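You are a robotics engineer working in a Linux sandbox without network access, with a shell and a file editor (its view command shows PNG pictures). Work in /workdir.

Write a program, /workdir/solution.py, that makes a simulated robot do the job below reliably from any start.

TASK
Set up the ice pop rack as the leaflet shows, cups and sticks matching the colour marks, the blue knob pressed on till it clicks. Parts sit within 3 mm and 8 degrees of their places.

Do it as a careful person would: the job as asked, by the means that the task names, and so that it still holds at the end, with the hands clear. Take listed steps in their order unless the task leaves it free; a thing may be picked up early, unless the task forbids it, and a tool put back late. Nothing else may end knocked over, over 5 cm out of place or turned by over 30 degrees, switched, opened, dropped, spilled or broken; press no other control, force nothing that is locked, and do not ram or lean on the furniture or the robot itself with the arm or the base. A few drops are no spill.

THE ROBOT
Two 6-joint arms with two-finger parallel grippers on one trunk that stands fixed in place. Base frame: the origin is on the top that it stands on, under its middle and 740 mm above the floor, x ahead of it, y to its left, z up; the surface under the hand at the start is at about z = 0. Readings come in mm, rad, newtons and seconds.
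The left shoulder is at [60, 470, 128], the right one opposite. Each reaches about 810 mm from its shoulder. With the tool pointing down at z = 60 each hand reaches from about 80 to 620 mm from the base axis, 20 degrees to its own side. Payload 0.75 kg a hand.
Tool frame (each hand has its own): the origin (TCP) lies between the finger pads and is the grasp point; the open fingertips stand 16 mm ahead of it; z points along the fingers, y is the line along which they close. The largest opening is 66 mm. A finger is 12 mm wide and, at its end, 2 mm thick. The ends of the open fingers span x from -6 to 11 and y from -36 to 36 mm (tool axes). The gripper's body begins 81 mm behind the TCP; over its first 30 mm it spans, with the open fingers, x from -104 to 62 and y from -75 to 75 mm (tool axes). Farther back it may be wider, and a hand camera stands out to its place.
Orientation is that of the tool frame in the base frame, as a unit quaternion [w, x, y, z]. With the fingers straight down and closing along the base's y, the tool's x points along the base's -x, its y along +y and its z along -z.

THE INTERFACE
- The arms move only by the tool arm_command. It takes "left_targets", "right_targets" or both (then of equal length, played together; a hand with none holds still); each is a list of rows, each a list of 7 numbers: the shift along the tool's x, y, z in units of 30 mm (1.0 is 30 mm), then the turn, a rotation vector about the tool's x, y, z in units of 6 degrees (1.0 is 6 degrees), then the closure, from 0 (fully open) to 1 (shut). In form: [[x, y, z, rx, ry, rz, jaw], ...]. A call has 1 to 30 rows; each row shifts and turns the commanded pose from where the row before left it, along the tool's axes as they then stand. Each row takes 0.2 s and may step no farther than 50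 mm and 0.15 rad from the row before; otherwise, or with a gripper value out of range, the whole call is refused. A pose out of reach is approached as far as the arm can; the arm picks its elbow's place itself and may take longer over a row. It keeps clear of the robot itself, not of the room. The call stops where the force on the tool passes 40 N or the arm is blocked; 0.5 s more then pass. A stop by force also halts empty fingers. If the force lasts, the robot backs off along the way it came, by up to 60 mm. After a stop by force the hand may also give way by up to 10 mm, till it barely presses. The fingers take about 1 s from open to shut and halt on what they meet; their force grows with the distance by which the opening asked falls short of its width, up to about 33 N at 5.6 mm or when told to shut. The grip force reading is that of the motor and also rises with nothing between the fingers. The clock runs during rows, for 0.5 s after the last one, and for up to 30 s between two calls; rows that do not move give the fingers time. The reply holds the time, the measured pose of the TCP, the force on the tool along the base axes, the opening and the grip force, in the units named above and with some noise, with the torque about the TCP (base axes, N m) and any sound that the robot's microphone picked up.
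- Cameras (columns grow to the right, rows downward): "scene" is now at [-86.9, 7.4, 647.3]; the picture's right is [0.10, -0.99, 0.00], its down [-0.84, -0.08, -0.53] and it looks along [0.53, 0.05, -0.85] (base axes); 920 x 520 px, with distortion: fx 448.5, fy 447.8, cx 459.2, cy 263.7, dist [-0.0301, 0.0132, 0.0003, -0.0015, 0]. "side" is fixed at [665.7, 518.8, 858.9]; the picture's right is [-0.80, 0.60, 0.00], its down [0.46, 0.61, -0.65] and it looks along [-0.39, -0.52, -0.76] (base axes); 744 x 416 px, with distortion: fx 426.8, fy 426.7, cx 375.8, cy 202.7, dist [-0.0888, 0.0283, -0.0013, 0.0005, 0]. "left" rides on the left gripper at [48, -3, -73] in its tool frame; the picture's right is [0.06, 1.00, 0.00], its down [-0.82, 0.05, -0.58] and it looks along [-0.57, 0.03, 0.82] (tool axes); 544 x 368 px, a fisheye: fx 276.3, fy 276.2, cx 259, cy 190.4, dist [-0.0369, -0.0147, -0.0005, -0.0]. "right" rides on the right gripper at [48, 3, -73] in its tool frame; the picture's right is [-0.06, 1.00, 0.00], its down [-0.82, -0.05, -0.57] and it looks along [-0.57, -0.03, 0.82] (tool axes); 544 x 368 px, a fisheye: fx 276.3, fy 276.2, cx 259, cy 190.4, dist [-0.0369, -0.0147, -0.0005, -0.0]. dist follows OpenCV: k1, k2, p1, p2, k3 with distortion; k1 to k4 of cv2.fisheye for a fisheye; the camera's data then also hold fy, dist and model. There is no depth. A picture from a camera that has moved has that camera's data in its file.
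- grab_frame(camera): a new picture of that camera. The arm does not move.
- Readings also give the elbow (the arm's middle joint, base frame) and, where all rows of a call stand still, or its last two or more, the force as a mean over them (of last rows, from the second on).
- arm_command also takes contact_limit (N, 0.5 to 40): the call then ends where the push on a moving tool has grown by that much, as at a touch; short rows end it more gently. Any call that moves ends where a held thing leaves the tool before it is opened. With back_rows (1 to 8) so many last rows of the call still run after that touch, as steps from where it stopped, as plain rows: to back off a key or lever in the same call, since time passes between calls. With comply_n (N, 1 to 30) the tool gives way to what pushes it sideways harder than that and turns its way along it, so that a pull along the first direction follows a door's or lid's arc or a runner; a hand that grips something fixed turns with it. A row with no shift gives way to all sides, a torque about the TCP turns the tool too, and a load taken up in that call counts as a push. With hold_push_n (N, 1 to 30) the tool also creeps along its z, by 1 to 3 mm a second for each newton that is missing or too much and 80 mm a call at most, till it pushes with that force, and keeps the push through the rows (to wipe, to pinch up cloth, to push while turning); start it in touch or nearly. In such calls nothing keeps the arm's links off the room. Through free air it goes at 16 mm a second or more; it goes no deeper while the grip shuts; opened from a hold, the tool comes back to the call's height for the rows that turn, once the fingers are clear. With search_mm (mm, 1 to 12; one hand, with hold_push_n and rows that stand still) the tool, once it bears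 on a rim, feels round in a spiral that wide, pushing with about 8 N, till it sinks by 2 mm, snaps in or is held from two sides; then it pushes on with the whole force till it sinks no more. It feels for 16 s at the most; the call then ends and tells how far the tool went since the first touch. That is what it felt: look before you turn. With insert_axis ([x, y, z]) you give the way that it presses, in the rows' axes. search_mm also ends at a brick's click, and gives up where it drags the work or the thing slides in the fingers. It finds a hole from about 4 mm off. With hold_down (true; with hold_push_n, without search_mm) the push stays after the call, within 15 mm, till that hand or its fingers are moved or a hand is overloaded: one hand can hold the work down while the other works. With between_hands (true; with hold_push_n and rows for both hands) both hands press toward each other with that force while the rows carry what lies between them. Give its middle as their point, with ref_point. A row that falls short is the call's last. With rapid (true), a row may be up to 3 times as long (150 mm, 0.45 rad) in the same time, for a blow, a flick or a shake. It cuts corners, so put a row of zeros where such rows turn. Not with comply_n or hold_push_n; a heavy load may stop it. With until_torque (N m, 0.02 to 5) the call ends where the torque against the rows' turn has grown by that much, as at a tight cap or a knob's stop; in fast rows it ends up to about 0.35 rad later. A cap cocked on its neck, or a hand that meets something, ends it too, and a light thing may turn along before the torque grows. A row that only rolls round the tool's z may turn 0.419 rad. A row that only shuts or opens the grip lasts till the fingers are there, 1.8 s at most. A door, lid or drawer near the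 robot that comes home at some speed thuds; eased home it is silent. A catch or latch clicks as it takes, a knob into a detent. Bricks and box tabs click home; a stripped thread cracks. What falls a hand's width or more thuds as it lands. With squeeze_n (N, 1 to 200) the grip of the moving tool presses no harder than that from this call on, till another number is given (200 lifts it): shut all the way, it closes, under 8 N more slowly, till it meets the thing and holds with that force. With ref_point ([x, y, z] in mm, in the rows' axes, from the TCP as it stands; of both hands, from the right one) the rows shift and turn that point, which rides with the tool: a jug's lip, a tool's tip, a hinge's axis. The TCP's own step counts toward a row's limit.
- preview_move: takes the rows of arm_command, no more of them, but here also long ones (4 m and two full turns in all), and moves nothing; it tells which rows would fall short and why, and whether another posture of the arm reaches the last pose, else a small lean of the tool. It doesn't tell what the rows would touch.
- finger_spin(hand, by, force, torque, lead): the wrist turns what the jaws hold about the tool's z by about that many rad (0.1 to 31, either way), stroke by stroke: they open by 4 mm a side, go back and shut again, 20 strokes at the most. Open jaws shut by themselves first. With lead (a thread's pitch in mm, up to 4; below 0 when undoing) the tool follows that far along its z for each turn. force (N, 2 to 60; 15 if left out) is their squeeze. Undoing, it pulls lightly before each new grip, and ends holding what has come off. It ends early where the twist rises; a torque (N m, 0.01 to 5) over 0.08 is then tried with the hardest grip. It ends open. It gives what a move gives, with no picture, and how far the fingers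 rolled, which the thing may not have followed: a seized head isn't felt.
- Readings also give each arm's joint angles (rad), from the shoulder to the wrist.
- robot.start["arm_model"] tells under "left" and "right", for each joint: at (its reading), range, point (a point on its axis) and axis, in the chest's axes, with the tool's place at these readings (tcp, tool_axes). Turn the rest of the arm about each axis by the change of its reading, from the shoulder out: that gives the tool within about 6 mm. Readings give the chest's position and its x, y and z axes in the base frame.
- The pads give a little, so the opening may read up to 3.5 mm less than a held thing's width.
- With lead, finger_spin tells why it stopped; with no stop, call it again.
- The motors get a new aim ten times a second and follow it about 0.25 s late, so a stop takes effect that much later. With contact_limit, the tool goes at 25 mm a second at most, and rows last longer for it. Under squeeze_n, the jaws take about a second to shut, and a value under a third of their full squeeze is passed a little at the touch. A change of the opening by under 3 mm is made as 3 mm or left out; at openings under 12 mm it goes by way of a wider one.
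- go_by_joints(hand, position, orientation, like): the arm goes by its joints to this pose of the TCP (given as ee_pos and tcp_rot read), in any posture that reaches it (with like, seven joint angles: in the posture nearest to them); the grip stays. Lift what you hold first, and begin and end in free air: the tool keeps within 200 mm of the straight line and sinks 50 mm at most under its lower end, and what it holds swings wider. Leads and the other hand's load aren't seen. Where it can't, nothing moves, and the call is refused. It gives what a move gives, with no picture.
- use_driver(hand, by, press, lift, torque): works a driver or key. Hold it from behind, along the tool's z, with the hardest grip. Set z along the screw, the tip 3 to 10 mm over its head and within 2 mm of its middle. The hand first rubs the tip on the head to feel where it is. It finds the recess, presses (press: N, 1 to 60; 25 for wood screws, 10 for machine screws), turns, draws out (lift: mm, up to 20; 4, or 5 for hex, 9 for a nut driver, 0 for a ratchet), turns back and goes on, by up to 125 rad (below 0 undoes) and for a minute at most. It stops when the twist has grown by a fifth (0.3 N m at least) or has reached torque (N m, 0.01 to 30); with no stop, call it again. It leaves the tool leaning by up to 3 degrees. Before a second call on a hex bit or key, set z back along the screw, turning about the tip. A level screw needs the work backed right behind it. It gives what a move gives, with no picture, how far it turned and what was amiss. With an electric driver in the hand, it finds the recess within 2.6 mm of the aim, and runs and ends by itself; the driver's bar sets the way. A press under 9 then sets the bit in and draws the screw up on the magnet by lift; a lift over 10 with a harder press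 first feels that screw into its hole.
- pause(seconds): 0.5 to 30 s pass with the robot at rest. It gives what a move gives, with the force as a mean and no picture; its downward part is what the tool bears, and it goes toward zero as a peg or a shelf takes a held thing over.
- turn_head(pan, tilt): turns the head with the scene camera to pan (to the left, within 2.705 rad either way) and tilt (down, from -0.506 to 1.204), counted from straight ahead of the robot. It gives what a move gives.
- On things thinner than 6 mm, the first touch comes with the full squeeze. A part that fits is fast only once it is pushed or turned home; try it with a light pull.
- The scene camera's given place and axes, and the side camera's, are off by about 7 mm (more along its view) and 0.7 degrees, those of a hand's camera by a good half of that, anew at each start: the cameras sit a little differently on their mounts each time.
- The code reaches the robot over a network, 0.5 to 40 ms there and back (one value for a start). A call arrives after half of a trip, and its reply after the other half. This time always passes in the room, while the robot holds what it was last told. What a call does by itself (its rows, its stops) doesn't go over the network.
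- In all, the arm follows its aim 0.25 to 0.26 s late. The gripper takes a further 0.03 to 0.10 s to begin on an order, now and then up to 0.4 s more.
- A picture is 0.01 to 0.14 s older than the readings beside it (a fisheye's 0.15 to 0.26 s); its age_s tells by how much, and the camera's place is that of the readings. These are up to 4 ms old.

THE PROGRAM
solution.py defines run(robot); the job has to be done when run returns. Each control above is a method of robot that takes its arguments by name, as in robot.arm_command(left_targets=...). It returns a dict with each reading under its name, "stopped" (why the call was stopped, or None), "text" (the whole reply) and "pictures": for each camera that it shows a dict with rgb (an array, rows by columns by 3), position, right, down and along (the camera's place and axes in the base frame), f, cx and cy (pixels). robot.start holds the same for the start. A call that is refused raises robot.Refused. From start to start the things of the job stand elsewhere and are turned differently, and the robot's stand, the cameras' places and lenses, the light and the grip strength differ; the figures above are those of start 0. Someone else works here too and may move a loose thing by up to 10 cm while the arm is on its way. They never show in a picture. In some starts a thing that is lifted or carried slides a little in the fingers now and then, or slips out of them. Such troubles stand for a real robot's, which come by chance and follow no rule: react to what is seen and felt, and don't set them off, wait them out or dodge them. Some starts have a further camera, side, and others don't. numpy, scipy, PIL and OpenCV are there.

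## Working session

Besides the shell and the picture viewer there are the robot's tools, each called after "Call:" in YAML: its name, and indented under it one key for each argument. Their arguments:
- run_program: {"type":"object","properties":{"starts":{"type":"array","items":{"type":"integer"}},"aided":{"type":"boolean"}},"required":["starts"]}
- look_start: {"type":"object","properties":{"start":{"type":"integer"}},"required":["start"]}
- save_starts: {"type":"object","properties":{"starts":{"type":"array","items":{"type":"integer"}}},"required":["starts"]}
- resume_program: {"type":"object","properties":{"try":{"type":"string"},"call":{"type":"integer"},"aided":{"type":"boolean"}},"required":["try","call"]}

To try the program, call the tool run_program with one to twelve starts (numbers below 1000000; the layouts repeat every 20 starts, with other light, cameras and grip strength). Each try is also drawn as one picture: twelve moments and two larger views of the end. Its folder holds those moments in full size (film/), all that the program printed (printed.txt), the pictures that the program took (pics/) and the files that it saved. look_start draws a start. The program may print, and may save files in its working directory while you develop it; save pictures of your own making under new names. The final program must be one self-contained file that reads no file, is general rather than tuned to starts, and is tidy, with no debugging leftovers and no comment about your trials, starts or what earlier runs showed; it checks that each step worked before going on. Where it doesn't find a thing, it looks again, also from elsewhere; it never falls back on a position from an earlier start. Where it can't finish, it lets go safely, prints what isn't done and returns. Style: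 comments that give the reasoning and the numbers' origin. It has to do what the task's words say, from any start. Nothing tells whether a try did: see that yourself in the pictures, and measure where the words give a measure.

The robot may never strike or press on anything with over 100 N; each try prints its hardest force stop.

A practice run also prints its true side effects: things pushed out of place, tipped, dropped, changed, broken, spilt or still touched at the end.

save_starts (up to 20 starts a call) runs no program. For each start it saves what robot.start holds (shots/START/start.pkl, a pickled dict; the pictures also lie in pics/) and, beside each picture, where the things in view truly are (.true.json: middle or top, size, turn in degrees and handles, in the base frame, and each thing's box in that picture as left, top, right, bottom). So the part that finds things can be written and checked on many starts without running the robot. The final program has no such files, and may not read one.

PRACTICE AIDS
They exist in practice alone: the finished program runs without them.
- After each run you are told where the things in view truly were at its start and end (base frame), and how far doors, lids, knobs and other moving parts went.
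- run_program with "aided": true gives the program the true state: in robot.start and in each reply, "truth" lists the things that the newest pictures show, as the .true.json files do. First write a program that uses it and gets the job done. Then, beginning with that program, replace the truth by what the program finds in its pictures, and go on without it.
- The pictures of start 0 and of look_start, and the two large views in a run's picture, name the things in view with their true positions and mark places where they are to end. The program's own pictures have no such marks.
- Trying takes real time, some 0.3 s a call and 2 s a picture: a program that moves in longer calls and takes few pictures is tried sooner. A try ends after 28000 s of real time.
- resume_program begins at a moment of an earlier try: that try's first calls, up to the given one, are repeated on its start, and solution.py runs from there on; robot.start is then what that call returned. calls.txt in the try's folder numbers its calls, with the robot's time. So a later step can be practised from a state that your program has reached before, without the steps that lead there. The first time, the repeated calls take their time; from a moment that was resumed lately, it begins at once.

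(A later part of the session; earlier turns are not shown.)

```bash
cd /workdir; cat src/50*; cat dev/hooks.py dev/build.py dev/ed.py
```

```text
# ---------------------------------------------------------------- what stands where

class Unfinished(Exception):
    """The job cannot be carried on."""


class Thing:
    def __init__(self, kind, colour, T=None):
        self.kind, self.colour = kind, colour
        self.T = T            # None while it is not known, or in a hand
        self.held = False
        self.home = None      # its seat, once it has been seen to sit there

    def __str__(self):
        return f"the {self.colour} {self.kind.name}" if self.colour in POP_COLOURS else f"the {self.kind.name}"

    @property
    def middle(self):
        return apply(self.T, self.kind.hull.middle)

    @property
    def body(self):
        return self.kind.hull, self.T


# A guess is `likely` if it is a socket's pose, or one in which the thing was last seen.
Guess = collections.namedtuple("Guess", "kind T rarity likely")


def is_near(view, kind, T, pixel):
    return norm(view.pixels(T[:3, 3]) - pixel) < (kind.hull.radius + 12) * view.scale(T[:3, 3])


class World:
    def __init__(self):
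        self.rack, self.leaflet = Thing(RACK, "pale"), Thing(LEAFLET, "pale")
        self.guide, self.battens, self.knob = Thing(GUIDE, "pale"), Thing(BATTENS, "wood"), Thing(KNOB, "blue")
        self.rests = [Thing(kind, "wood") for kind in 2 * (CUP_REST, STICK_REST)]
        self.pops = [Thing(kind, colour) for kind in (CUP, STICK) for colour in 2 * POP_COLOURS]
        self.loose = self.rests + [self.guide] + self.pops + [self.knob]
        self.marks = []       # the colour of the mark at each of SLOTS
        self.setbacks = []    # poses of the tool at which the present step has failed
        self.table = None     # the table's edges, as rows of outward normal and offset

    def known(self, but=()):
        return [t for t in [self.rack, self.leaflet, self.battens] + self.loose if t.T is not None and t not in but]

    def bodies(self, but=()):
        return [t.body for t in self.known(but)]

    def inside_table(self, points):
        """How far within the table's edges points lie."""
        return -(np.asarray(points)[..., :2] @ self.table[:, :2].T + self.table[:, 2]).max(-1)

    def is_indoors(self, tool):
        """Whether a hand is well over the table from fingertips to wrist; walls stand at two of its edges."""
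        return (self.inside_table(apply(tool, [(0, 0, -80), (0, 0, -HAND)])) > (110, 45)).all()

    def bad_luck(self, tool):
        """A cost that makes the next try come from another side, where glare or a bad angle spoilt the last."""
        return sum(2.5 * np.exp(-(far / 40) ** 2 - (turn / (20 * DEG)) ** 2) for far, turn in (gap(tool, T) for T in self.setbacks))

    def sockets(self, kind, but=()):
        """The holders and poses in which a part of this kind could be standing, and none is known to."""
        found = [(holder, holder.T @ pose((0, y, z))) for holder in self.known(but) if tilt(holder.T) < 10 * DEG
                 for part, y, z in SOCKETS.get(holder.kind, ()) if part is kind]
        return [(holder, T) for holder, T in found
                if not any(t.kind is kind and norm(t.T[:3, 3] - T[:3, 3]) < 15 for t in self.known(but))]

    # ---- the fixed things, from a picture of the whole table

    def find_table(self, view):
        mask = cv2.morphologyEx(view.table.astype(np.uint8), cv2.MORPH_OPEN, np.ones((9, 9), np.uint8))
        _, labels, stats, _ = cv2.connectedComponentsWithStats(mask)
        v, u = np.nonzero((labels > 0) & (stats[labels, 4] > 1500) & (np.indices(mask.shape) % 4 == 0).all(0))
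        self.table = ConvexHull(view.on_level(np.c_[u, v], 0)[:, :2]).equations

    def find_rack(self, view):
        """Look for a row of six colour marks, two of each colour, with grey between and around them."""
        pop = cv2.GaussianBlur(sum(view.paint(c) for c in POP_COLOURS), (0, 0), 1.5)
        marks = np.array([(-34.7, y, -7) for y in SLOTS])
        around = np.array([(-34.7, 0, -7), (-34.7, 135, -7), (-34.7, -135, -7), *(marks + (0, 0, -22))])
        places = np.array(list(itertools.product(range(120, 620, 5), range(-380, 380, 5), [DECK]))).reshape(100, -1, 3)
        tries = []
        for yaw in np.arange(-40, 41, 2.5) * DEG:
            on, off = ([sample(pop, view.pixels(places + p)) for p in ps @ rot_z(yaw).T] for ps in (marks, around))
            score = np.sum(on, 0) - np.sum(off, 0)
            tries.append((score.max(), pose(places.reshape(-1, 3)[score.argmax()], rot_z(yaw))))
        for _, T in sorted(tries, key=lambda t: -t[0])[:5]:
            found = fit(lambda d: [sight(view, RACK.shape, varied(T, d, (0, 0, 0)), view.covers)],
                        [10, 10, 8, 0.012, 0.012, 0.04], (6, 4, 3))
            T = varied(T, found.x, (0, 0, 0))
            shares = np.array([sample(view.paint(c), view.pixels(apply(T, marks))[None])[0] for c in POP_COLOURS])
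            colours = [POP_COLOURS[i] for i in shares.argmax(0)]
            if found.shares[0] > 0.5 and shares.max(0).min() > 0.3 and sorted(colours) == sorted(2 * POP_COLOURS):
                self.marks = colours
                self.rack.T = pose(view.on_level(view.pixels(T[:3, 3]), DECK)[0], rot_z(heading(T[:, 0])))
                return True
        return False

    def find_leaflet(self, view):
        """The leaflet is the big pale board behind the rack."""
        hidden = grown(view.silhouette(view.covers + [self.rack.body]), 2)
        pale = cv2.GaussianBlur(view.paint("pale"), (0, 0), 2)
        value = np.pad(((2 * pale - 1) * ~hidden).astype(np.float32)[1:-1, 1:-1], 1)
        face = np.array([(148 * h, y, 257 * h) for h in np.linspace(0.03, 0.97, 9) for y in np.linspace(-200, 200, 13)])
        places = np.array(list(itertools.product(range(60, 460, 10), range(-300, 300, 10), [-DECK])))
        places = apply(self.rack.T, places)[:, None]
        tries = []
        for yaw in np.arange(-30, 31, 5) * DEG:
            score = sample(value, view.pixels(places + face @ rot_z(yaw).T)).sum(1)
            tries.append((score.max(), pose(places[score.argmax(), 0], rot_z(yaw))))
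        fits = [(fit(lambda d: [sight(view, LEAFLET.shape, varied(T, d, (0, 0, 0)), view.covers, "pale")],
                     [20, 20, 2, 0.005, 0.01, 0.1], (16, 8, 4)), T) for _, T in sorted(tries, key=lambda t: -t[0])[:3]]
        found, T = max(fits, key=lambda f: f[0].shares[0])
        if found.shares[0] > 0.35:
            self.leaflet.T = varied(T, found.x, (0, 0, 0))
        return self.leaflet.T is not None

    # ---- the loose things, from any picture

    def free_pixels(self, view, colour, but=()):
        """Where a colour would be news: over the table, off the robot, and off the known things that have it.
        The floor's tiles are red too."""
        alike = [t.body for t in self.known(but) if t.colour == colour and t.kind is not BATTENS]
        alike += [(MARK.hull, self.rack.T @ pose((0, y, 0))) for y, c in zip(SLOTS, self.marks) if c == colour]
        taken = view.silhouette(alike)
        if self.guide.home and colour in POP_COLOURS:
            # The guide hides the cups and marks under it, and a stick may stand in front of them.
            hiding = ~grown(view.silhouette([self.guide.body]) == 0, 3)
            taken[hiding] = view.silhouette([b for b in alike if b[1][2, 3] > self.guide.T[2, 3]])[hiding]
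        over_table = cv2.resize((self.inside_table(view.ground) > 25).astype(np.uint8), (view.width, view.height))
        return (over_table > 0) & ~(grown(taken, 2) | view.robot)

    def covers(self, view, but=()):
        return view.covers + [(t.kind.shape if t.kind is GUIDE else t.kind.hull, t.T) for t in self.known(but)]

    def refine(self, view, kind, T, colour, but=(), loosely=False):
        """Fit a guessed pose to the edges. Unless `loosely`, the thing is held to that level and tilt."""
        if tilt(T) < 7 * DEG and not loosely:
            T = pose(T[:3, 3], rot_z(heading(T[:, 0])))
        middle, eye = apply(T, kind.hull.middle), view.T[:3, 3]
        sightline = unit(middle - eye)
        covers = [(s, C) for s, C in self.covers(view, but)
                  if norm(np.cross(apply(C, s.middle) - eye, sightline)) < s.radius + kind.hull.radius + 10]
        spread = [8, 8, 10, 0.25, 0.25, 0.25] if loosely else [8, 8, 2.5, 0.01, 0.01, 0.2]
        reach = int(np.clip(6 * view.scale(middle), 4, 12))
        found = fit(lambda d: [sight(view, kind.shape, varied(T, d, kind.hull.middle), covers, colour)],
                    spread, (reach, (reach + 3) // 2, 3))
        return varied(T, found.x, kind.hull.middle), found.shares[0]

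    def guesses(self, view, kind, pixel):
        """The ways in which a thing of this kind could be standing or lying so as to show at that pixel."""
        for _, T in self.sockets(kind):
            if is_near(view, kind, T, pixel):
                yield Guess(kind, T, 0, True)
        tops = [t for t in self.known() if tilt(t.T) < 10 * DEG and t.kind is not LEAFLET and len(kind.lies) > 1]
        grounds = [(0.0, None)] + [(t.T[2, 3], t) for t in tops] + [(14.0, None)] * (kind is GUIDE)
        for (R, rarity), (level, ground) in itertools.product(kind.lies, grounds):
            height = apply(kind.resting(R, (0, 0), level), kind.hull.middle)[2]
            xy = view.on_level(pixel, height)[0, :2]
            if ground and (np.abs(apply(inv(ground.T), [*xy, level])[:2]) > ground.kind.hull.half[:2] + 10).any():
                continue
            if self.inside_table(xy) > 0:
                span = 2 * np.pi / kind.spins if abs(R[2, 2]) > 0.999 else 2 * np.pi
                for yaw in np.arange(0, span - 0.01, (7.5 if kind.hull.radius > 100 else 15) * DEG if span > 1 else 1):
                    yield Guess(kind, kind.resting(rot_z(yaw) @ R, xy, level), rarity + bool(ground), False)

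    def explain(self, view, colour, kinds, free, pixel, hints):
        """The kind and pose that best explain the colour round a pixel, or None."""
        guesses = [g for kind in kinds for g in self.guesses(view, kind, pixel)]
        guesses += [g for g in hints if g.kind in kinds and is_near(view, g.kind, g.T, pixel)]
        if not guesses:
            return None
        radius = max(g.kind.hull.radius * view.scale(g.T[:3, 3]) for g in guesses[::7])
        patch = Patch(view, colour, free, pixel, 1.5 * radius + 4, self.covers(view))
        slid = []
        for g in guesses:
            gain, T = patch.slide(g.kind.hull, g.T, 8 * view.scale(g.T[:3, 3]) if g.likely else 0.7 * radius)
            slid.append((gain, g._replace(T=T)))
        shortlist, taken = [], collections.Counter()
        for _, g in sorted(slid, key=lambda s: -s[0]):
            group = g.kind, g.likely, round(g.T[2, 3]), round(g.T[2, 2], 2)
            taken[group] += 1
            if taken[group] <= 3 and (g.likely or clearance([(g.kind.hull, g.T)], self.bodies(), 0) > -9):
                shortlist.append(g)

        def best(some, count):
            return sorted(some, key=lambda g: -patch.match(g.kind.hull, g.T).gain * (1 - 0.04 * g.rarity))[:count]

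        # Sliding misleads where most of a part is sunk in a holder, so the likely guesses get a try as they are.
        results = []
        for g in best(shortlist, 5) + best([g for g in guesses if g.likely], 2):
            T, share = self.refine(view, g.kind, g.T, colour, loosely=view.fisheye and g.rarity > 1 or 0.8 < g.T[2, 2] < 0.99)
            results.append((patch.match(g.kind.hull, T), share, g._replace(T=T)))
        most = max((m.shown * m.quality for m, _, _ in results), default=0) + 1
        results = [(m.gain / most + 0.7 * share - 0.04 * g.rarity, g) for m, share, g in results
                   if m.quality > min(0.6, 1.2 - share) and m.shown > max(25, 0.2 * m.whole) and share > 0.25]
        return max(results, key=lambda r: r[0])[1] if results else None

    def search(self, view, colour, reach, hints):
        """Look for the missing things of one colour, no farther than `reach` from the camera."""
        tried = np.zeros((view.height, view.width), bool)
        for _ in range(16):
            missing = [t for t in self.loose if t.colour == colour and t.T is None and not t.held]
            if not missing:
                return
            free = self.free_pixels(view, colour)
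            news = ((view.paint(colour) > 0.5) & free & ~tried).astype(np.uint8)
            count, labels, stats, centres = cv2.connectedComponentsWithStats(cv2.erode(news, np.ones((2, 2), np.uint8)))
            spots = [i for i in range(1, count) if stats[i, 4] > 15 and self.may_hold_a_thing(view, centres[i], reach)]
            if not spots:
                return
            spot = max(spots, key=lambda i: stats[i, 4])
            found = self.explain(view, colour, {t.kind: t for t in missing}, free, centres[spot], hints)
            if found:
                next(t for t in missing if t.kind is found.kind).T = found.T
            else:
                tried |= grown(labels == spot, 2)

    def may_hold_a_thing(self, view, pixel, reach):
        """Whether a ray gets down to the parts' height over the table within reach, without meeting the leaflet first."""
        eye, back = view.T[:3, 3], inv(self.leaflet.T)
        points = eye + np.arange(40, min(reach, 1500), 20)[:, None] * view.rays(pixel)
        points = points[(points[:, 2] > 0) & (points[:, 2] < 110) & (self.inside_table(points) > 0)]
        return len(points) > 0 and not LEAFLET.hull.hides(apply(back, eye), apply(back, points)).all()

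    def recheck(self, view, thing):
        """Follow a known thing by up to a centimetre; forget it where the picture shows that it is gone.
        Gives whether it was seen."""
        hull, scale, pixel = thing.kind.hull, view.scale(thing.middle), view.pixels(thing.middle)
        if not view.shows(pixel) or apply(inv(view.T), thing.middle)[2] < 20:
            return False
        patch = Patch(view, thing.colour, self.free_pixels(view, thing.colour, [thing]), pixel,
                      (hull.radius + 14) * scale + 4, self.covers(view, [thing]))
        before = patch.match(hull, thing.T)
        if before.shown < max(25, 0.3 * before.whole):
            return False
        loosely = view.fisheye and 0.4 < thing.T[2, 2] < 0.995
        T, _ = max((self.refine(view, thing.kind, T, thing.colour, [thing], loosely)
                    for T in (thing.T, patch.slide(hull, thing.T, 10 * scale)[1])), key=lambda f: f[1])
        after = patch.match(hull, T)
        if max(before.quality, after.quality) < 0.55:
            thing.T = None
        elif after.quality > max(before.quality - 0.05, 0.55):
            thing.T = T
        return thing.T is not None

    def update(self, view, reach=np.inf, hints=()):
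        """Bring the loose things within `reach` of the camera up to date."""
        for colour in ("wood", "pale") + POP_COLOURS + ("blue",):
            for thing in self.loose:
                if (thing.colour == colour and thing.T is not None and not thing.home
                        and norm(thing.middle - view.T[:3, 3]) < reach):
                    self.recheck(view, thing)
            self.search(view, colour, reach, hints)
        guide = self.guide.T
        if guide is not None and abs(guide[2, 3] - 22) < 6 and tilt(guide) < 5 * DEG:
            self.battens.T = pose((*guide[:2, 3], 14), rot_z(heading(guide[:, 0])))

    def seek(self, view, thing):
        """Find a thing afresh from close by. Someone may have moved it, and from afar it may have been mistaken."""
        hint = Guess(thing.kind, thing.T, 0 if tilt(thing.T) < 7 * DEG else 1.5, True)
        thing.T = None
        self.update(view, 260, [hint])




# ---------------------------------------------------------------- development only
import pickle as _pickle, time as _time, traceback as _tb, os as _os
np.set_printoptions(suppress=True, linewidth=200, precision=2)
_D = {"n": 0, "t": 0, "log": [], "pic": 0, "t0": _time.time(), "truth": None, "dir": "."}


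def note(*a):
    if _D["dir"] == "." and "f" not in _D:
        _D["f"] = open("notes.txt", "w")
    print(f"[{_D['n']} {_D['t']:.0f}s]", *[f"{x:.2f}" if isinstance(x, float) else x for x in a], flush=True, file=_D.get("f"))


def show(name, sights):
    if not sights or _D["dir"] is None:
        return
    v = sights[0].view
    k = 2 if v.fisheye else 1.5
    im = cv2.resize(v.rgb, None, fx=k, fy=k, interpolation=cv2.INTER_CUBIC)
    for s in sights:
        e = Edges(s, 3)
        if len(e.points):
            for p, b in zip(e.start, e.choose(s.seen, 1.0)[1]):
                cv2.circle(im, tuple(int(round(x)) for x in ((p + .5) * k - .5) * 8), 7, (255, 0, 255) if b < .3 else (0, 0, 255), -1, cv2.LINE_AA, 3)
    cv2.imwrite(f"{_D['dir']}/v{_D['n']:04d}_{name}.jpg", (im[::-1, ::-1] if v.fisheye else im)[..., ::-1], [1, 80])


def show_world(name, w, v, thing=None):
    ts = [t for t in w.known() if t.kind is not BATTENS and (not v.fisheye or norm(t.middle - v.T[:3, 3]) < 400)]
    show(name, [sight(v, t.kind.shape, t.T, w.covers(v, [t])) for t in ts])
    lost = [str(t) for t in w.loose if t.T is None and not t.held]
    if thing is not None and thing.T is not None:
        tr = [t for t in _D["truth"] or [] if t["name"].endswith(thing.kind.name)]
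        tr = min(tr, key=lambda t: norm(thing.middle - t["centre"]), default=None)
        note(name, thing.middle, f"tilt {tilt(thing.T) / DEG:.0f}", *(["true off", thing.middle - tr["centre"], tr["tilt"]] if tr else []), *(["lost", lost] if lost else []))
    else:
        note(name, "lost", lost)


class _Spy:
    def __init__(s, robot):
        s._r, s.start, s.Refused = robot, robot.start, robot.Refused
        s._add("start", {}, robot.start)

    def _add(s, n, k, r):
        d = {a: b for a, b in r.items() if a != "pictures"}
        d["pictures"] = {c: dict(p, rgb=cv2.imencode(".png", p["rgb"])[1]) for c, p in r.get("pictures", {}).items()}
        _D["log"].append((n, k, d, None))
        _D["t"] = r.get("time_s", _D["t"])
        if "truth" in r and n == "grab_frame":
            _D["truth"] = r["truth"]["things"] if isinstance(r["truth"], dict) else r["truth"]
        extra = [l for l in r.get("text", "").split("\n") if "sound" in l or "hear" in l or "microphone" in l]
        if extra:
            note("SOUND", extra)

    def __getattr__(s, n):
        def f(**k):
            _D["n"] += 1
            try:
                r = getattr(s._r, n)(**k)
            except s.Refused as e:
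                note("REFUSED", n, e)
                _D["log"].append((n, k, {"refused": str(e)}, None))
                raise
            s._add(n, k, r)
            return r
        return f


def dev_begin(robot):
    return _Spy(robot)


def dev_end(job):
    note("real", _time.time() - _D["t0"], "cpu", _time.process_time(), "pictures", sum(l[0] == "grab_frame" for l in _D["log"]))
    if _D["dir"] == ".":
        _pickle.dump(_D["log"], open("log.pkl", "wb"))


def dev_state(job):
    w = job.world
    seats = job.seats()
    return dict(arms=[(a.offsets, a.mount, a.lag.weights, a.lag.spread, a.aim, a.adrift, a.jaw) for a in job.arms],
                things=[(t.T, seats.index(t.home) if t.home else None) for t in [w.rack, w.leaflet, w.battens] + w.loose],
                marks=w.marks, table=w.table, head=job.head_error)


def dev_dump(job):
    _D.setdefault("states", {})[_D["n"]] = _pickle.dumps(dev_state(job))
    if _D["dir"] == ".":
        _pickle.dump(_D["states"], open("states.pkl", "wb"))


def dev_resume(job):
    if "RESUME" not in globals():
        return False
    s, w = _pickle.loads(RESUME), job.world
    w.marks, w.table, job.head_error = s["marks"], s["table"], s["head"]
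    for a, v in zip(job.arms, s["arms"]):
        a.offsets, a.mount, a.lag.weights, a.lag.spread, a.aim, a.adrift, a.jaw = v
    for t, (T, h) in zip([w.rack, w.leaflet, w.battens] + w.loose, s["things"]):
        t.T, t.home = T, None if h is None else job.seats()[h]
    if "EXPERIMENT" in globals():
        EXPERIMENT(job)
    return True
# python dev/build.py [final] [RUN:CALL] [extra.py]
import glob,sys,pickle
s=''.join(open(f).read() for f in sorted(glob.glob('/workdir/src/*.py')))
if 'final' in sys.argv: s=''.join(l for l in s.splitlines(True) if not l.rstrip().endswith('#D'))
else:
    s+=open('/workdir/dev/hooks.py').read()
    for a in sys.argv[1:]:
        if ':' in a:
            from util import rundir;r,c=a.split(':');c=int(c);S=pickle.load(open(rundir(r)+'/states.pkl','rb'))
            if c not in S: sys.exit(f'states: {list(S)}')
            s+=f'\nRESUME={S[c]!r}\n'
        elif a.endswith('.py'): s+='\n'+open(a).read()
compile(s,'solution','exec');open('/workdir/solution.py','w').write(s);print(len(s.splitlines()),'lines')
def sub(p,*pairs):
    p='/workdir/src/'+p+'.py';s=open(p).read()
    for a,b in pairs:
        assert s.count(a)==1,(p,a,s.count(a))
        s=s.replace(a,b)
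    open(p,'w').write(s)
def span(p,a,b,new):
    p='/workdir/src/'+p+'.py';s=open(p).read()
    assert s.count(a)==1,(a,s.count(a))
    i=s.index(a);j=s.index(b,i) if b else len(s)
    open(p,'w').write(s[:i]+new+s[j:])
```

```bash
cd /workdir; ls runs; for d in runs/013_*; do echo $d $(grep -c "held back" $d/printed.txt) $(grep -c "=====" $d/printed.txt) $(tail -3 $d/printed.txt | cut -c1-150 | tr '\n' ' '); done; cat dev/grab.py dev/t_drop.py dev/util.py
```

```text
002_start0
003_start1
004_start15
005_start1
006_start1
007_start1
008_start1
009_start1
010_start1
011_start1
011_start15
012_start15
013_start0
013_start13
013_start16
013_start3
013_start4
013_start5
013_start6
013_start7
runs/013_start0 3 15 [527 698s] review the knob 0.9992302 The rack is set up. [527 698s] real 1003.94 cpu 69.76 pictures 97
runs/013_start13 2 16 [558 741s] review the knob 0.9990125 The rack is set up. [558 741s] real 1042.23 cpu 72.37 pictures 104
runs/013_start16 2 20 [382 589s] hover lost ['the red stick'] Not finished: the stick won't stay in its place. Not in place: the red stick, the yellow stick, the green stick, the red stick, the yellow stick, the [383 594s] real 806.94 cpu 80.16 pictures 79
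runs/013_start3 0 18 [239 517s] hover lost ['the red cup'] Not finished: the cup won't stay in its place. Not in place: the red cup, the red stick, the yellow stick, the green stick, the red stick, the yellow [241 525s] real 701.42 cpu 138.40 pictures 52
runs/013_start4 1 16 [533 711s] review the knob 0.9994494 The rack is set up. [533 711s] real 967.48 cpu 73.63 pictures 99
runs/013_start5 2 18 [561 774s] review the knob 0.99945056 The rack is set up. [561 774s] real 1051.25 cpu 83.22 pictures 103
runs/013_start6 8 16 [664 825s] review the knob 0.9991811 The rack is set up. [664 825s] real 1171.14 cpu 79.80 pictures 123
runs/013_start7 1 14 [470 613s] review the knob 0.9994404 The rack is set up. [470 613s] real 861.25 cpu 60.01 pictures 90
# cached(run) -> {call: dict(picture, T, covers..., world things)} replayed with that run's own solution.py
from replay import *
import lib
def views(run,upto=10**9):
    src=open(rundir(run)+'/solution.py').read()
    G={'__name__':'sol'};exec(src,G);G['_D']['dir']=None;D=G['_D'];G['note']=lambda *a:None
    V={};ol=G['Job'].look
    def look(s,arm=None):
        v=ol(s,arm);w=s.world
        V[D['n']]=dict(picture=v.picture,T=v.T,rack=w.rack.T,hand=arm and arm.hand,tool=arm and arm.tool,opening=arm and arm.opening,grip=arm.grip if arm and arm.load else None,
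           load=arm and arm.load and (arm.load.kind.name,arm.load.colour),truth=D['truth'],marks=w.marks,table=w.table,caller=sys._getframe(1).f_code.co_name,
           arms=[(a.hand,a.q,a.opening) for a in s.arms],handled=None if getattr(s,'handled',None) is None else w.loose.index(s.handled),
           world=[(t.T,t.held,bool(t.home)) for t in [w.rack,w.leaflet,w.battens]+w.loose]);return v
    G['Job'].look=look
    job=G['Job'](G['dev_begin'](Replay(run,upto)))
    try: job.work()
    except (End,G['Unfinished']): pass
    return V
import sys
def cached(run,upto=10**9):
    f='/tmp/views'+str(run).replace('/','_')+'.pkl'
    if not os.path.exists(f): pickle.dump(views(run,upto),open(f,'wb'))
    return pickle.load(open(f,'rb'))
def mk(d):
    c=[(STAND,np.eye(4))]+[b for h,q,o in d['arms'] if h!=d['hand'] for b in arm_bodies(h,q,o)]
    v=View(d['picture'],c+([(fingers(round(d['opening']),1.0),d['tool'])] if d['hand'] else []));v.T=d['T'];return v
def mkworld(d):
    w=World();w.marks,w.table=d['marks'],d['table']
    for t,(T,held,home) in zip([w.rack,w.leaflet,w.battens]+w.loose,d['world']): t.T,t.held,t.home=T,held,home
    return w
# python t_drop.py kind N layouts... : routes for a part that has fallen somewhere between its start and its seat
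import sys,time
from t_plan import *
kindname,N=sys.argv[1],int(sys.argv[2])
for i in map(int,sys.argv[3:]):
    w,arms=world(i);rng=np.random.default_rng(i)
    seats=[(CUP,c,y,12,w.rack) for c,y in zip(w.marks,SLOTS)]+[(GUIDE,'pale',0,20,w.rack),(KNOB,'blue',0,46,w.guide)]+[(STICK,c,y,48,w.guide) for c,y in zip(w.marks,SLOTS)]
    for kind,c,y,z,holder in seats:
        ts=[t for t in w.loose if t.kind is kind and t.colour==c and not t.home];T=w.rack.T@pose((0,y,z))
        t=max(ts,key=lambda t:t.middle[1])
        if kind.name==kindname:
            a=t.middle[:2]
            for k in range(N):
                while 1:
                    xy=a+(T[:2,3]-a)*rng.uniform()+rng.normal(0,40,2)
                    R=kind.lies[rng.choice({'stick':[0],'cup':[1,1,1,2,3],'knob':[1,1,2],'guide':[0]}[kindname])][0]
                    t.T=kind.resting(rot_z(rng.uniform(0,7))@R,xy)
                    room=clearance([t.body],w.bodies([t]),60)
                    if room>1: break
                t0=time.time();r=best_route(w,arms,t,Place(w,t,T,holder))
                print(i,y,np.round(xy),f'tilt {tilt(t.T)/DEG:.0f} head {heading(t.T[:,2])/DEG:.0f} room {room:.0f} {time.time()-t0:.0f}s','NONE' if not r else ' > '.join(f"{c.arm.hand[0]}{c.grasp.width}@{c.grasp.lean/DEG:.0f}->{c.place.holder.kind.name if c.place.holder else round(tilt(c.end)/DEG)}" for c in r)+f'({sum(c.cost for c in r):.0f})',flush=True)
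        t.T=T;t.home=True
import pickle,cv2,numpy as np,glob,json
def rundir(run):
    r,*s=str(run).split('/')
    return sorted(glob.glob(f'/workdir/runs/{int(r):03d}_start{s[0] if s else "*"}'))[0]
def load(run):
    L=pickle.load(open(rundir(run)+'/log.pkl','rb'))
    for l in L:
        for p in l[2].get('pictures',{}).values():
            if p['rgb'].ndim<3: p['rgb']=cv2.imdecode(p['rgb'],1)
    return L
def shots(log):
    out=[];last=log[0][2]
    for i,(n,k,r,note) in enumerate(log):
        if 'left_ee_pos' in r: last=r
        if n=='grab_frame': out.append((k['camera'],r['pictures'][k['camera']],last,r.get('truth'),i))
    return out
def sheet(ims,cols,path='/tmp/a.png',scale=1,labels=None):
    ims=[cv2.resize(np.ascontiguousarray(i),None,fx=scale,fy=scale,interpolation=cv2.INTER_CUBIC if scale>1 else cv2.INTER_AREA) for i in ims]
    if labels is not None:
        for i,l in zip(ims,labels): cv2.putText(i,str(l),(5,18),0,.6,(255,255,255),2)
    h=max(i.shape[0] for i in ims);w=max(i.shape[1] for i in ims)
    rows=-(-len(ims)//cols);S=np.zeros((rows*h,cols*w,3),np.uint8)
    for k,i in enumerate(ims): S[k//cols*h:k//cols*h+i.shape[0],k%cols*w:k%cols*w+i.shape[1]]=i
    cv2.imwrite(path,S[...,::-1])
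```

```bash
cd /workdir; egrep -h "=====|held back" runs/013_start{0,4,5,6,7,13}/printed.txt | grep -B1 "held back" | cut -c1-170 | head -80
```

```text
[276 420s] ===== the red stick [ 396.91 -325.33   45.71] 108 [('right', 24, 20, 0.6)]
[308 458s] held back [-0.35 -2.16 56.02] [12.2, 21.9, 7.9]
--
[441 604s] ===== the green stick [ 416.12 -374.72   45.04] -70 [('right', 24, 10, 1.3)]
[459 627s] held back [-0.26  0.31 57.06] [5.5, 4.9, 17.3]
[470 637s] held back [-0.88 -2.06 56.51] [3.3, 2.4, 23.0]
--
[334 493s] ===== the yellow stick [ 323.56 -218.8    48.16] 70 [('right', 24, 20, 1.2)]
[367 532s] held back [ 0.05 -2.53 56.27] [14.1, 25.5, 9.7]
--
[288 461s] ===== the knob [ 455.92 -139.26   16.69] 0 [('right', 26, 10, 0.3)]
[309 494s] held back [ 0.31 -1.22 11.64] [5.8, 6.7, 14.9]
[331 513s] ===== the red stick [ 281.24 -338.24   45.53] 108 [('right', 24, 30, 1.5)]
[349 539s] held back [-3.58  0.59 55.9 ] [14.9, 21.7, 8.7]
--
[71 140s] ===== the yellow cup [149.62 313.39  35.69] 70 [('left', 52, -10, 1.6)]
[95 172s] held back [-0.77  0.67 57.72] [-1.1, 2.9, 14.3]
[103 179s] held back [-1.75  3.56 62.27] [8.6, -9.4, 16.9]
--
[369 519s] ===== the yellow stick [ 467.22 -264.33   46.34] 70 [('right', 24, 20, 1.1)]
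[406 561s] held back [-1.66 -3.19 55.92] [16.3, 19.0, 10.1]
[418 572s] held back [-2.79 -1.73 55.48] [14.6, 19.4, 9.6]
[426 578s] held back [-1.7  -5.25 56.54] [16.1, 19.9, 10.9]
[441 591s] held back [ 4.09 -3.49 56.05] [15.9, 18.4, 10.8]
[457 604s] held back [-5.79 -3.55 55.96] [14.6, 20.0, 10.9]
[485 630s] ===== the green stick [ 260.8  -236.07   47.03] 32 [('right', 24, 10, 0.5)]
[511 661s] held back [-1.06 -2.45 56.95] [7.6, 7.4, 14.6]
--
[285 410s] ===== the yellow stick [ 420.69 -291.18   50.21] 70 [('right', 24, 10, 0.2)]
[313 441s] held back [-1.49 -2.57 57.14] [10.5, 14.2, 11.3]
--
[341 494s] ===== the yellow stick [ 470.86 -430.61   49.49] 70 [('right', 24, 10, 0.3)]
[366 524s] held back [ 0.   -0.62 55.96] [2.8, 0.4, 15.7]
--
[475 641s] ===== the green stick [ 463.04 -535.39   49.71] -70 [('right', 24, 10, 0.3)]
[500 677s] held back [-2.25 -0.12 56.71] [3.9, 1.4, 17.5]
```

```bash
cd /workdir; awk -F'[][ ]' '$2>=385 && $2<=484' runs/013_start6/printed.txt | cut -c1-170
```

```text
[386 542s] grip [-0.58 -0.19 -0.25  0.45  0.19 -0.18] 0.49 0.49
[386 542s] holder [-0.39 -0.2   0.46 -0.01  0.03 -0.02] 0.86 [0.42 0.65 1.19]
[392 548s] grip [ 0.12  0.03 -0.27 -0.08 -0.69 -0.21] 0.47 0.48
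[392 548s] holder [-0.   -0.35  0.33 -0.05  0.01 -0.03] 0.87 [0.42 0.79 1.38]
[392 548s] error [-0.24 -0.55 -1.56 -1.07 -0.2   0.29]
[397 552s] grip [-0.08  0.    0.23 -0.17  0.95 -0.21] 0.53 0.54
[397 552s] holder [-0.2  -0.62  0.58  0.02  0.01 -0.02] 0.87 [0.42 0.5  1.03]
[397 552s] error [ 0.08  1.52  0.66  0.43 -0.52  0.41]
[402 557s] grip [ 0.    0.01 -0.02  0.04 -0.15  0.02] 0.49 0.49
[402 557s] holder [-0.1  -0.14  0.34 -0.03 -0.    0.  ] 0.86 [0.42 0.79 1.38]
[402 557s] error [-0.    0.36 -0.48 -0.02 -0.38  0.23]
[402 557s] feel 0.00 0.00 13.50 [2.6, 3.5, -4.2]
[403 558s] feel 4.00 1.95 13.50 [17.8, 22.1, 7.4]
[404 559s] feel 8.00 5.64 13.50 [17.7, 23.6, 7.0]
[405 560s] feel 12.00 5.64 13.50 [18.2, 21.7, 8.5]
[406 561s] feel 16.00 5.67 13.50 [16.3, 19.0, 10.1]
[406 561s] held back [-1.66 -3.19 55.92] [16.3, 19.0, 10.1]
[407 561s] grip [-0.29 -0.09  0.34  0.2  -0.27  0.56] 0.50 0.49
[407 561s] holder [-0.18 -0.25  0.24 -0.05 -0.    0.  ] 0.82 [0.41 0.81 1.36]
[414 568s] grip [-0.13  0.    0.3  -0.11  1.    0.  ] 0.48 0.49
[414 568s] holder [-0.27 -0.09  0.23 -0.02  0.    0.  ] 0.85 [0.42 0.8  1.39]
[414 568s] error [-0.49 -0.06 -0.26  0.8   0.06  0.06]
[414 568s] feel 0.00 0.00 13.34 [11.7, 14.7, 0.2]
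[415 569s] feel 4.00 0.23 13.34 [16.4, 22.4, 6.5]
[416 570s] feel 8.00 5.59 13.34 [16.7, 22.8, 7.1]
[417 571s] feel 12.00 5.72 13.34 [15.1, 21.4, 9.3]
[418 572s] feel 16.00 5.74 13.34 [14.6, 19.4, 9.6]
[418 572s] held back [-2.79 -1.73 55.48] [14.6, 19.4, 9.6]
[419 572s] grip [-0.   -0.04 -0.17  0.17 -1.19  0.3 ] 0.52 0.53
[419 572s] holder [ 0.03  0.1   0.09 -0.06  0.   -0.02] 0.79 [0.41 0.84 1.36]
[422 574s] grip [ 0.37  0.06 -0.46 -0.04 -0.08 -0.15] 0.51 0.51
[422 574s] holder [-0.19 -0.44 -0.05 -0.06  0.    0.  ] 0.86 [0.42 0.78 1.38]
[422 574s] error [ 0.06 -0.17 -0.3  -0.34  0.05 -0.16]
[422 574s] feel 0.00 0.00 13.30 [-16.1, -22.2, -8.2]
[423 576s] feel 4.00 0.05 13.30 [14.9, 17.7, 5.2]
[424 576s] feel 8.00 3.26 13.30 [16.2, 21.3, 8.1]
[425 577s] feel 12.00 4.85 13.30 [16.4, 22.2, 8.9]
[426 578s] feel 16.00 4.87 13.30 [16.1, 19.9, 10.9]
[426 578s] held back [-1.7  -5.25 56.54] [16.1, 19.9, 10.9]
[427 578s] grip [-0.32 -0.02  0.44 -0.04  0.51  0.04] 0.49 0.49
[427 578s] holder [-0.17  0.2   0.26 -0.   -0.01  0.03] 0.82 [0.41 0.79 1.37]
[430 581s] grip [ 0.22 -0.02 -0.2  -0.12 -0.01 -0.19] 0.49 0.49
[430 581s] holder [-1.19  0.17  0.1  -0.04  0.01  0.06] 0.80 [0.43 0.79 1.38]
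[430 581s] error [-0.12  0.46 -1.65 -0.07 -0.17 -0.09]
[435 585s] grip [-0.28  0.02  0.37 -0.06  0.33 -0.22] 0.51 0.51
[435 585s] holder [-0.59 -0.66 -0.31 -0.07  0.03 -0.04] 0.87 [0.44 0.57 1.1 ]
[435 585s] error [ 0.73 -0.1   2.29  0.63 -0.53 -0.41]
[437 587s] grip [ 0.36  0.01 -0.42  0.1  -0.16  0.35] 0.49 0.49
[437 587s] holder [-0.47 -0.36  0.23  0.02  0.02 -0.04] 0.87 [0.44 0.49 1.  ]
[437 587s] error [ 0.57  0.92  0.76  0.49 -0.55  0.3 ]
[437 587s] feel 0.00 0.00 12.25 [10.4, 14.8, 0.5]
[438 588s] feel 4.00 2.94 12.25 [18.6, 23.2, 6.1]
[439 589s] feel 8.00 4.26 12.25 [16.8, 21.7, 7.2]
[440 590s] feel 12.00 4.28 12.25 [16.2, 20.4, 9.2]
[441 591s] feel 16.00 4.30 12.25 [15.9, 18.4, 10.8]
[441 591s] held back [ 4.09 -3.49 56.05] [15.9, 18.4, 10.8]
[442 591s] grip [-0.18  0.01  0.13 -0.09 -0.19 -0.4 ] 0.51 0.51
[442 591s] holder [-0.27  0.16  0.13  0.    0.04 -0.09] 0.83 [0.42 0.81 1.36]
[447 595s] grip [ 0.47  0.13 -0.65 -0.3  -0.02 -0.72] 0.53 0.54
[447 595s] holder [-0.13  0.19  0.01 -0.02 -0.01  0.01] 0.86 [0.43 0.8  1.39]
[447 595s] error [-0.55  0.89 -0.65 -0.03 -0.15 -0.01]
[450 598s] grip [-0.01 -0.   -0.06  0.07 -0.49 -0.11] 0.55 0.55
[450 598s] holder [-0.16 -0.   -0.02 -0.05  0.04 -0.1 ] 0.83 [0.42 0.79 1.38]
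[450 598s] error [ 0.81 -0.66 -0.44 -0.55  0.06 -0.42]
[453 600s] grip [-0.63 -0.14  0.98  0.19  1.06  0.88] 0.56 0.57
[453 600s] holder [-0.18 -0.03  0.01 -0.04 -0.02  0.03] 0.86 [0.42 0.79 1.38]
[453 600s] error [ 0.27  0.39 -0.02  0.52 -0.37  0.95]
[453 600s] feel 0.00 0.00 13.04 [-2.0, -4.1, 0.7]
[454 601s] feel 4.00 4.54 13.04 [18.5, 24.7, 6.7]
[455 602s] feel 8.00 4.95 13.04 [17.8, 23.5, 8.4]
[456 603s] feel 12.00 5.08 13.04 [11.8, 16.4, 4.2]
[457 604s] feel 16.00 5.08 13.04 [14.6, 20.0, 10.9]
[457 604s] held back [-5.79 -3.55 55.96] [14.6, 20.0, 10.9]
[458 604s] grip [-0.47 -0.17  0.64  0.14  0.09  0.82] 0.56 0.55
[458 604s] holder [-0.1  -0.01 -0.13 -0.05  0.01 -0.02] 0.83 [0.41 0.81 1.36]
[465 611s] grip [ 0.6   0.13 -0.83 -0.02 -0.62 -0.38] 0.54 0.54
[465 611s] holder [ 0.   -0.66  0.09  0.02  0.02 -0.03] 0.88 [0.41 0.41 0.92]
[465 611s] error [ 0.15 -0.47  0.33 -0.51  0.02 -0.5 ]
[467 612s] grip [-0.05  0.01  0.03  0.01 -0.19 -0.04] 0.50 0.50
[467 612s] holder [-0.27 -0.18  0.03  0.02  0.04 -0.05] 0.89 [0.42 0.41 0.94]
[467 612s] error [ 0.04  0.14  0.07 -0.7  -0.24  0.2 ]
[467 612s] feel 0.00 0.00 12.96 [9.7, 13.8, 1.6]
[468 614s] feel 4.00 1.21 12.96 [4.8, 5.5, 6.6]
[469 615s] feel 8.00 5.01 12.96 [2.8, 3.6, 7.6]
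[470 616s] feel 12.00 5.02 12.96 [-2.9, -6.8, 6.1]
[471 616s] feel 16.00 10.91 12.96 [3.7, 4.6, 7.4]
[472 617s] down [-2.15  0.72 46.34] [4.3, 4.8, 6.9]
[472 617s] feel 0.00 0.00 38.40 [4.3, 4.8, 6.9]
[473 618s] feel 12.00 8.23 38.40 [17.0, 20.9, 5.4]
[474 619s] feel 24.00 21.56 38.40 [18.0, 22.5, 4.1]
[475 620s] feel 36.00 35.49 38.40 [7.0, 8.1, 6.6]
[476 621s] down [-0.28  0.43  8.26] [6.1, 8.7, 5.8]
[476 621s] feel 0.00 0.00 8.39 [6.1, 8.7, 5.8]
[477 622s] feel 4.00 1.09 8.39 [3.3, 4.7, 6.0]
[478 623s] feel 8.00 5.89 8.39 [3.9, 6.1, 5.4]
[479 624s] feel 10.50 7.08 8.39 [0.9, 3.2, 5.4]
[480 625s] feel 11.81 7.28 8.39 [14.7, 21.6, 2.5]
[481 626s] feel 12.92 7.57 8.39 [13.9, 20.4, 3.4]
[482 626s] down [-1.29  0.22  0.27] [13.8, 17.6, 2.9]
```

```bash
cd /workdir/dev; cat leads.py; python leads.py 13/6 398 427
```

```text
# python dev/leads.py RUN from to [RESUME run:call] : joint motion and lead for each call
import sys;from replay import *
import lib
from lib import _D
run=sys.argv[1];a,b=map(int,sys.argv[2:4])
src=open(rundir(run)+'/solution.py').read()
G={'__name__':'sol'};exec(src,G);G['_D']['dir']=None;_D=G['_D']
os_=G['Arm'].send
def send(s,aims,**o):
    a0=s.angles;m0=s.aim;r=os_(s,aims,**o)
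    if a<=_D['n']<=b: print(_D['n'],s.hand[0],'daim',(1000*(s.aim-m0)).round(0),'dq',(1000*(s.angles-a0)).round(1),'lead',(1000*(s.aim-s.angles)).round(1),'F',s.reply[s.hand+'_contact_force'],'q2 %.2f'%s.angles[2],sys._getframe(1).f_code.co_name,sys._getframe(2).f_code.co_name)
    return r
G['Arm'].send=send
on=G['note'];G['note']=lambda *x:on(*x) if a<=_D['n']<=b and x[0]!='feel' else None
job=G['Job'](G['dev_begin'](Replay(run,b)))
try: job.work()
except End: pass
for arm in job.arms: print(arm.lag.weights*1000)
398 r daim [ 5.  2. -5.  0.  0. -8.] dq [  0.1   6.9 -12.5   2.5   2.   -6.2] lead [  1.9  -6.2 -19.3   1.2   1.4  -3.7] F [-10.5, -14.0, -4.2] q2 0.79 follow trim
399 r daim [  0. -41.  15.   0.   0.   7.] dq [ 2.5 -2.6  4.5 -0.4 -0.6  2.2] lead [ -0.6 -44.9  -8.4   1.6   1.9   1.3] F [18.3, 22.7, 6.4] q2 0.80 follow trim
400 r daim [-5.  0.  0.  0.  0.  0.] dq [-0.4 -0.4  0.1  0.1  0.4 -0.3] lead [ -5.1 -44.5  -8.5   1.5   1.5   1.6] F [12.7, 20.4, 4.0] q2 0.80 follow trim
401 r daim [-1.  0.  0.  0.  0. -7.] dq [-1.8 -2.7  3.8 -0.1 -2.9  0.6] lead [ -4.3 -41.8 -12.3   1.6   4.4  -6.4] F [2.6, 3.5, -4.2] q2 0.80 follow trim
[402 557s] grip [ 0.    0.01 -0.02  0.04 -0.15  0.02] 0.49 0.49
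[402 557s] holder [-0.1  -0.14  0.34 -0.03 -0.    0.  ] 0.86 [0.42 0.79 1.38]
[402 557s] error [-0.    0.36 -0.48 -0.02 -0.38  0.23]
403 r daim [  6.  -7.  24.  -1. -31.  -3.] dq [  2.8   0.    7.7  -2.3 -17.1  -7.3] lead [ -0.6 -48.4   3.6   3.4  -9.9  -2.4] F [17.8, 22.1, 7.4] q2 0.81 feel insert
404 r daim [  1.  -3.  19.  -1. -16.  -4.] dq [ -0.2  -4.2  19.7   0.8 -14.7  -5.2] lead [  0.4 -47.3   2.7   1.8 -11.5  -1.5] F [17.7, 23.6, 7.0] q2 0.83 feel insert
405 r daim [  1.  -3.  18.  -1. -16.  -4.] dq [  0.4  -5.7  11.5  -0.3 -14.   -2. ] lead [  0.7 -44.3   9.3   1.4 -13.5  -3.7] F [18.2, 21.7, 8.5] q2 0.84 feel insert
406 r daim [  1.  -2.  16.   0. -15.  -3.] dq [  1.  -16.6  31.3  -0.3 -26.3  -5.3] lead [  0.3 -29.5  -5.5   1.7  -2.   -1.8] F [16.3, 19.0, 10.1] q2 0.87 feel insert
[406 561s] held back [-1.66 -3.19 55.92] [16.3, 19.0, 10.1]
[407 561s] grip [-0.29 -0.09  0.34  0.2  -0.27  0.56] 0.50 0.49
[407 561s] holder [-0.18 -0.25  0.24 -0.05 -0.    0.  ] 0.82 [0.41 0.81 1.36]
408 r daim [  0.  28. -39.   0.  18.   7.] dq [  2.6   1.1 -22.5  -2.6  14.    8.4] lead [ -2.3  -2.7 -21.8   4.3   1.7  -3.6] F [-15.0, -21.1, -8.8] q2 0.85 follow glide
409 r daim [ -8.  20. -39.   0.  56.  -6.] dq [ -2.7  17.2 -34.9  -0.3  49.3  -3.3] lead [ -7.4  -0.1 -25.9   4.6   8.   -6.5] F [-10.5, -12.3, -4.6] q2 0.82 follow glide
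410 r daim [ -1. -46.  23.   0.   0.   0.] dq [-1.6 -6.2 13.3  1.8  3.6 -3.4] lead [ -7.1 -40.1 -15.8   2.9   4.4  -3.1] F [17.8, 23.5, 7.2] q2 0.83 follow trim
411 r daim [ -1.  45. -20.   0.   0.   0.] dq [ -3.1   7.3 -14.5  -1.7   2.   -3.4] lead [ -5.4  -2.2 -21.7   4.5   2.3   0.3] F [-12.0, -13.7, -4.8] q2 0.81 follow trim
412 r daim [8. 0. 0. 0. 0. 8.] dq [ 3.   2.  -3.2  1.1  0.3  3.1] lead [ -0.8  -4.2 -18.5   3.4   2.    4.7] F [-2.9, -4.8, 0.7] q2 0.81 follow trim
413 r daim [ -7. -39.   9.   0.   0.   0.] dq [-0.8 -0.8  1.2 -0.8 -2.8  4.6] lead [ -6.8 -42.5 -10.6   4.2   4.8   0.1] F [11.7, 14.7, 0.2] q2 0.81 follow trim
[414 568s] grip [-0.13  0.    0.3  -0.11  1.    0.  ] 0.48 0.49
[414 568s] holder [-0.27 -0.09  0.23 -0.02  0.    0.  ] 0.85 [0.42 0.8  1.39]
[414 568s] error [-0.49 -0.06 -0.26  0.8   0.06  0.06]
415 r daim [ -1.  -7.  27.   6. -35. -12.] dq [ -2.    0.5   3.3   6.5 -13.6  -7.3] lead [ -5.8 -50.4  13.3   3.6 -16.2  -4.3] F [16.4, 22.4, 6.5] q2 0.82 feel insert
416 r daim [ -1.  -7.  27.   4. -22.  -7.] dq [ -2.5 -12.7  41.8   5.6 -33.9 -10.5] lead [ -4.6 -44.7  -1.8   2.3  -4.2  -0.3] F [16.7, 22.8, 7.1] q2 0.86 feel insert
417 r daim [ -1.  -6.  25.   4. -21.  -7.] dq [ -0.8  -9.5  18.8   2.5 -16.8  -5.7] lead [ -5.1 -41.6   4.9   4.2  -8.7  -1.1] F [15.1, 21.4, 9.3] q2 0.88 feel insert
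418 r daim [ -1.  -4.  20.   2. -17.  -5.] dq [ -0.4  -7.1  14.    2.  -12.9  -1.6] lead [ -5.3 -38.3  11.3   4.3 -12.7  -4.3] F [14.6, 19.4, 9.6] q2 0.89 feel insert
[418 572s] held back [-2.79 -1.73 55.48] [14.6, 19.4, 9.6]
[419 572s] grip [-0.   -0.04 -0.17  0.17 -1.19  0.3 ] 0.52 0.53
[419 572s] holder [ 0.03  0.1   0.09 -0.06  0.   -0.02] 0.79 [0.41 0.84 1.36]
420 r daim [  0.  39. -55.  -3.  35.  11.] dq [ -0.5   6.  -23.5   1.3  18.9   4. ] lead [ -4.8  -5.7 -20.2  -0.4   3.8   2.8] F [-16.8, -20.4, -8.4] q2 0.87 follow glide
421 r daim [ 14.  43. -89. -20.  81.  22.] dq [  8.5  35.1 -74.5 -17.5  70.5  18.6] lead [  0.2   2.3 -34.6  -2.7  14.1   6. ] F [-16.1, -22.2, -8.2] q2 0.79 follow glide
[422 574s] grip [ 0.37  0.06 -0.46 -0.04 -0.08 -0.15] 0.51 0.51
[422 574s] holder [-0.19 -0.44 -0.05 -0.06  0.    0.  ] 0.86 [0.42 0.78 1.38]
[422 574s] error [ 0.06 -0.17 -0.3  -0.34  0.05 -0.16]
423 r daim [  0. -45.  35.   0. -31. -11.] dq [  1.7  -2.1   5.4  -1.4 -13.8   1.2] lead [ -1.3 -40.2  -5.3  -0.9  -2.7  -6.7] F [14.9, 17.7, 5.2] q2 0.80 feel insert
424 r daim [  0.  -0.  14.  -1. -12.  -1.] dq [  0.8  -0.4  11.5  -2.  -12.7  -1.9] lead [ -1.7 -40.1  -3.1   0.3  -1.7  -6.1] F [16.2, 21.3, 8.1] q2 0.81 feel insert
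425 r daim [  0.   0.  13.  -1. -11.  -1.] dq [  0.5  -4.9  14.5   0.5 -11.4  -3.5] lead [ -1.7 -35.2  -4.6  -1.   -1.8  -3.9] F [16.4, 22.2, 8.9] q2 0.82 feel insert
426 r daim [  0.  -1.  15.   0. -13.  -2.] dq [ -0.2  -7.8  15.6   1.6 -15.9  -1.7] lead [ -1.5 -28.2  -5.6  -2.6   1.1  -4.8] F [16.1, 19.9, 10.9] q2 0.84 feel insert
[426 578s] held back [-1.7  -5.25 56.54] [16.1, 19.9, 10.9]
[427 578s] grip [-0.32 -0.02  0.44 -0.04  0.51  0.04] 0.49 0.49
[427 578s] holder [-0.17  0.2   0.26 -0.   -0.01  0.03] 0.82 [0.41 0.79 1.37]
[[  3.68   0.     4.06   0.  ]
 [  4.92 -29.16   3.29  13.78]
 [ -8.56  -2.2   11.14  -0.03]
 [  0.94 -21.77   1.76   0.1 ]
 [  2.31  -9.2    2.77  -0.26]
 [  4.99   0.     2.3    0.  ]]
[[ -3.26   0.     3.2    0.  ]
 [ 22.8  -39.58   4.84  14.05]
 [-11.26 -15.56   7.86  -0.88]
 [  0.82 -22.88   3.23   0.39]
 [  2.08   6.63   7.08  -0.99]
 [  0.16   0.     4.28   0.  ]]
```

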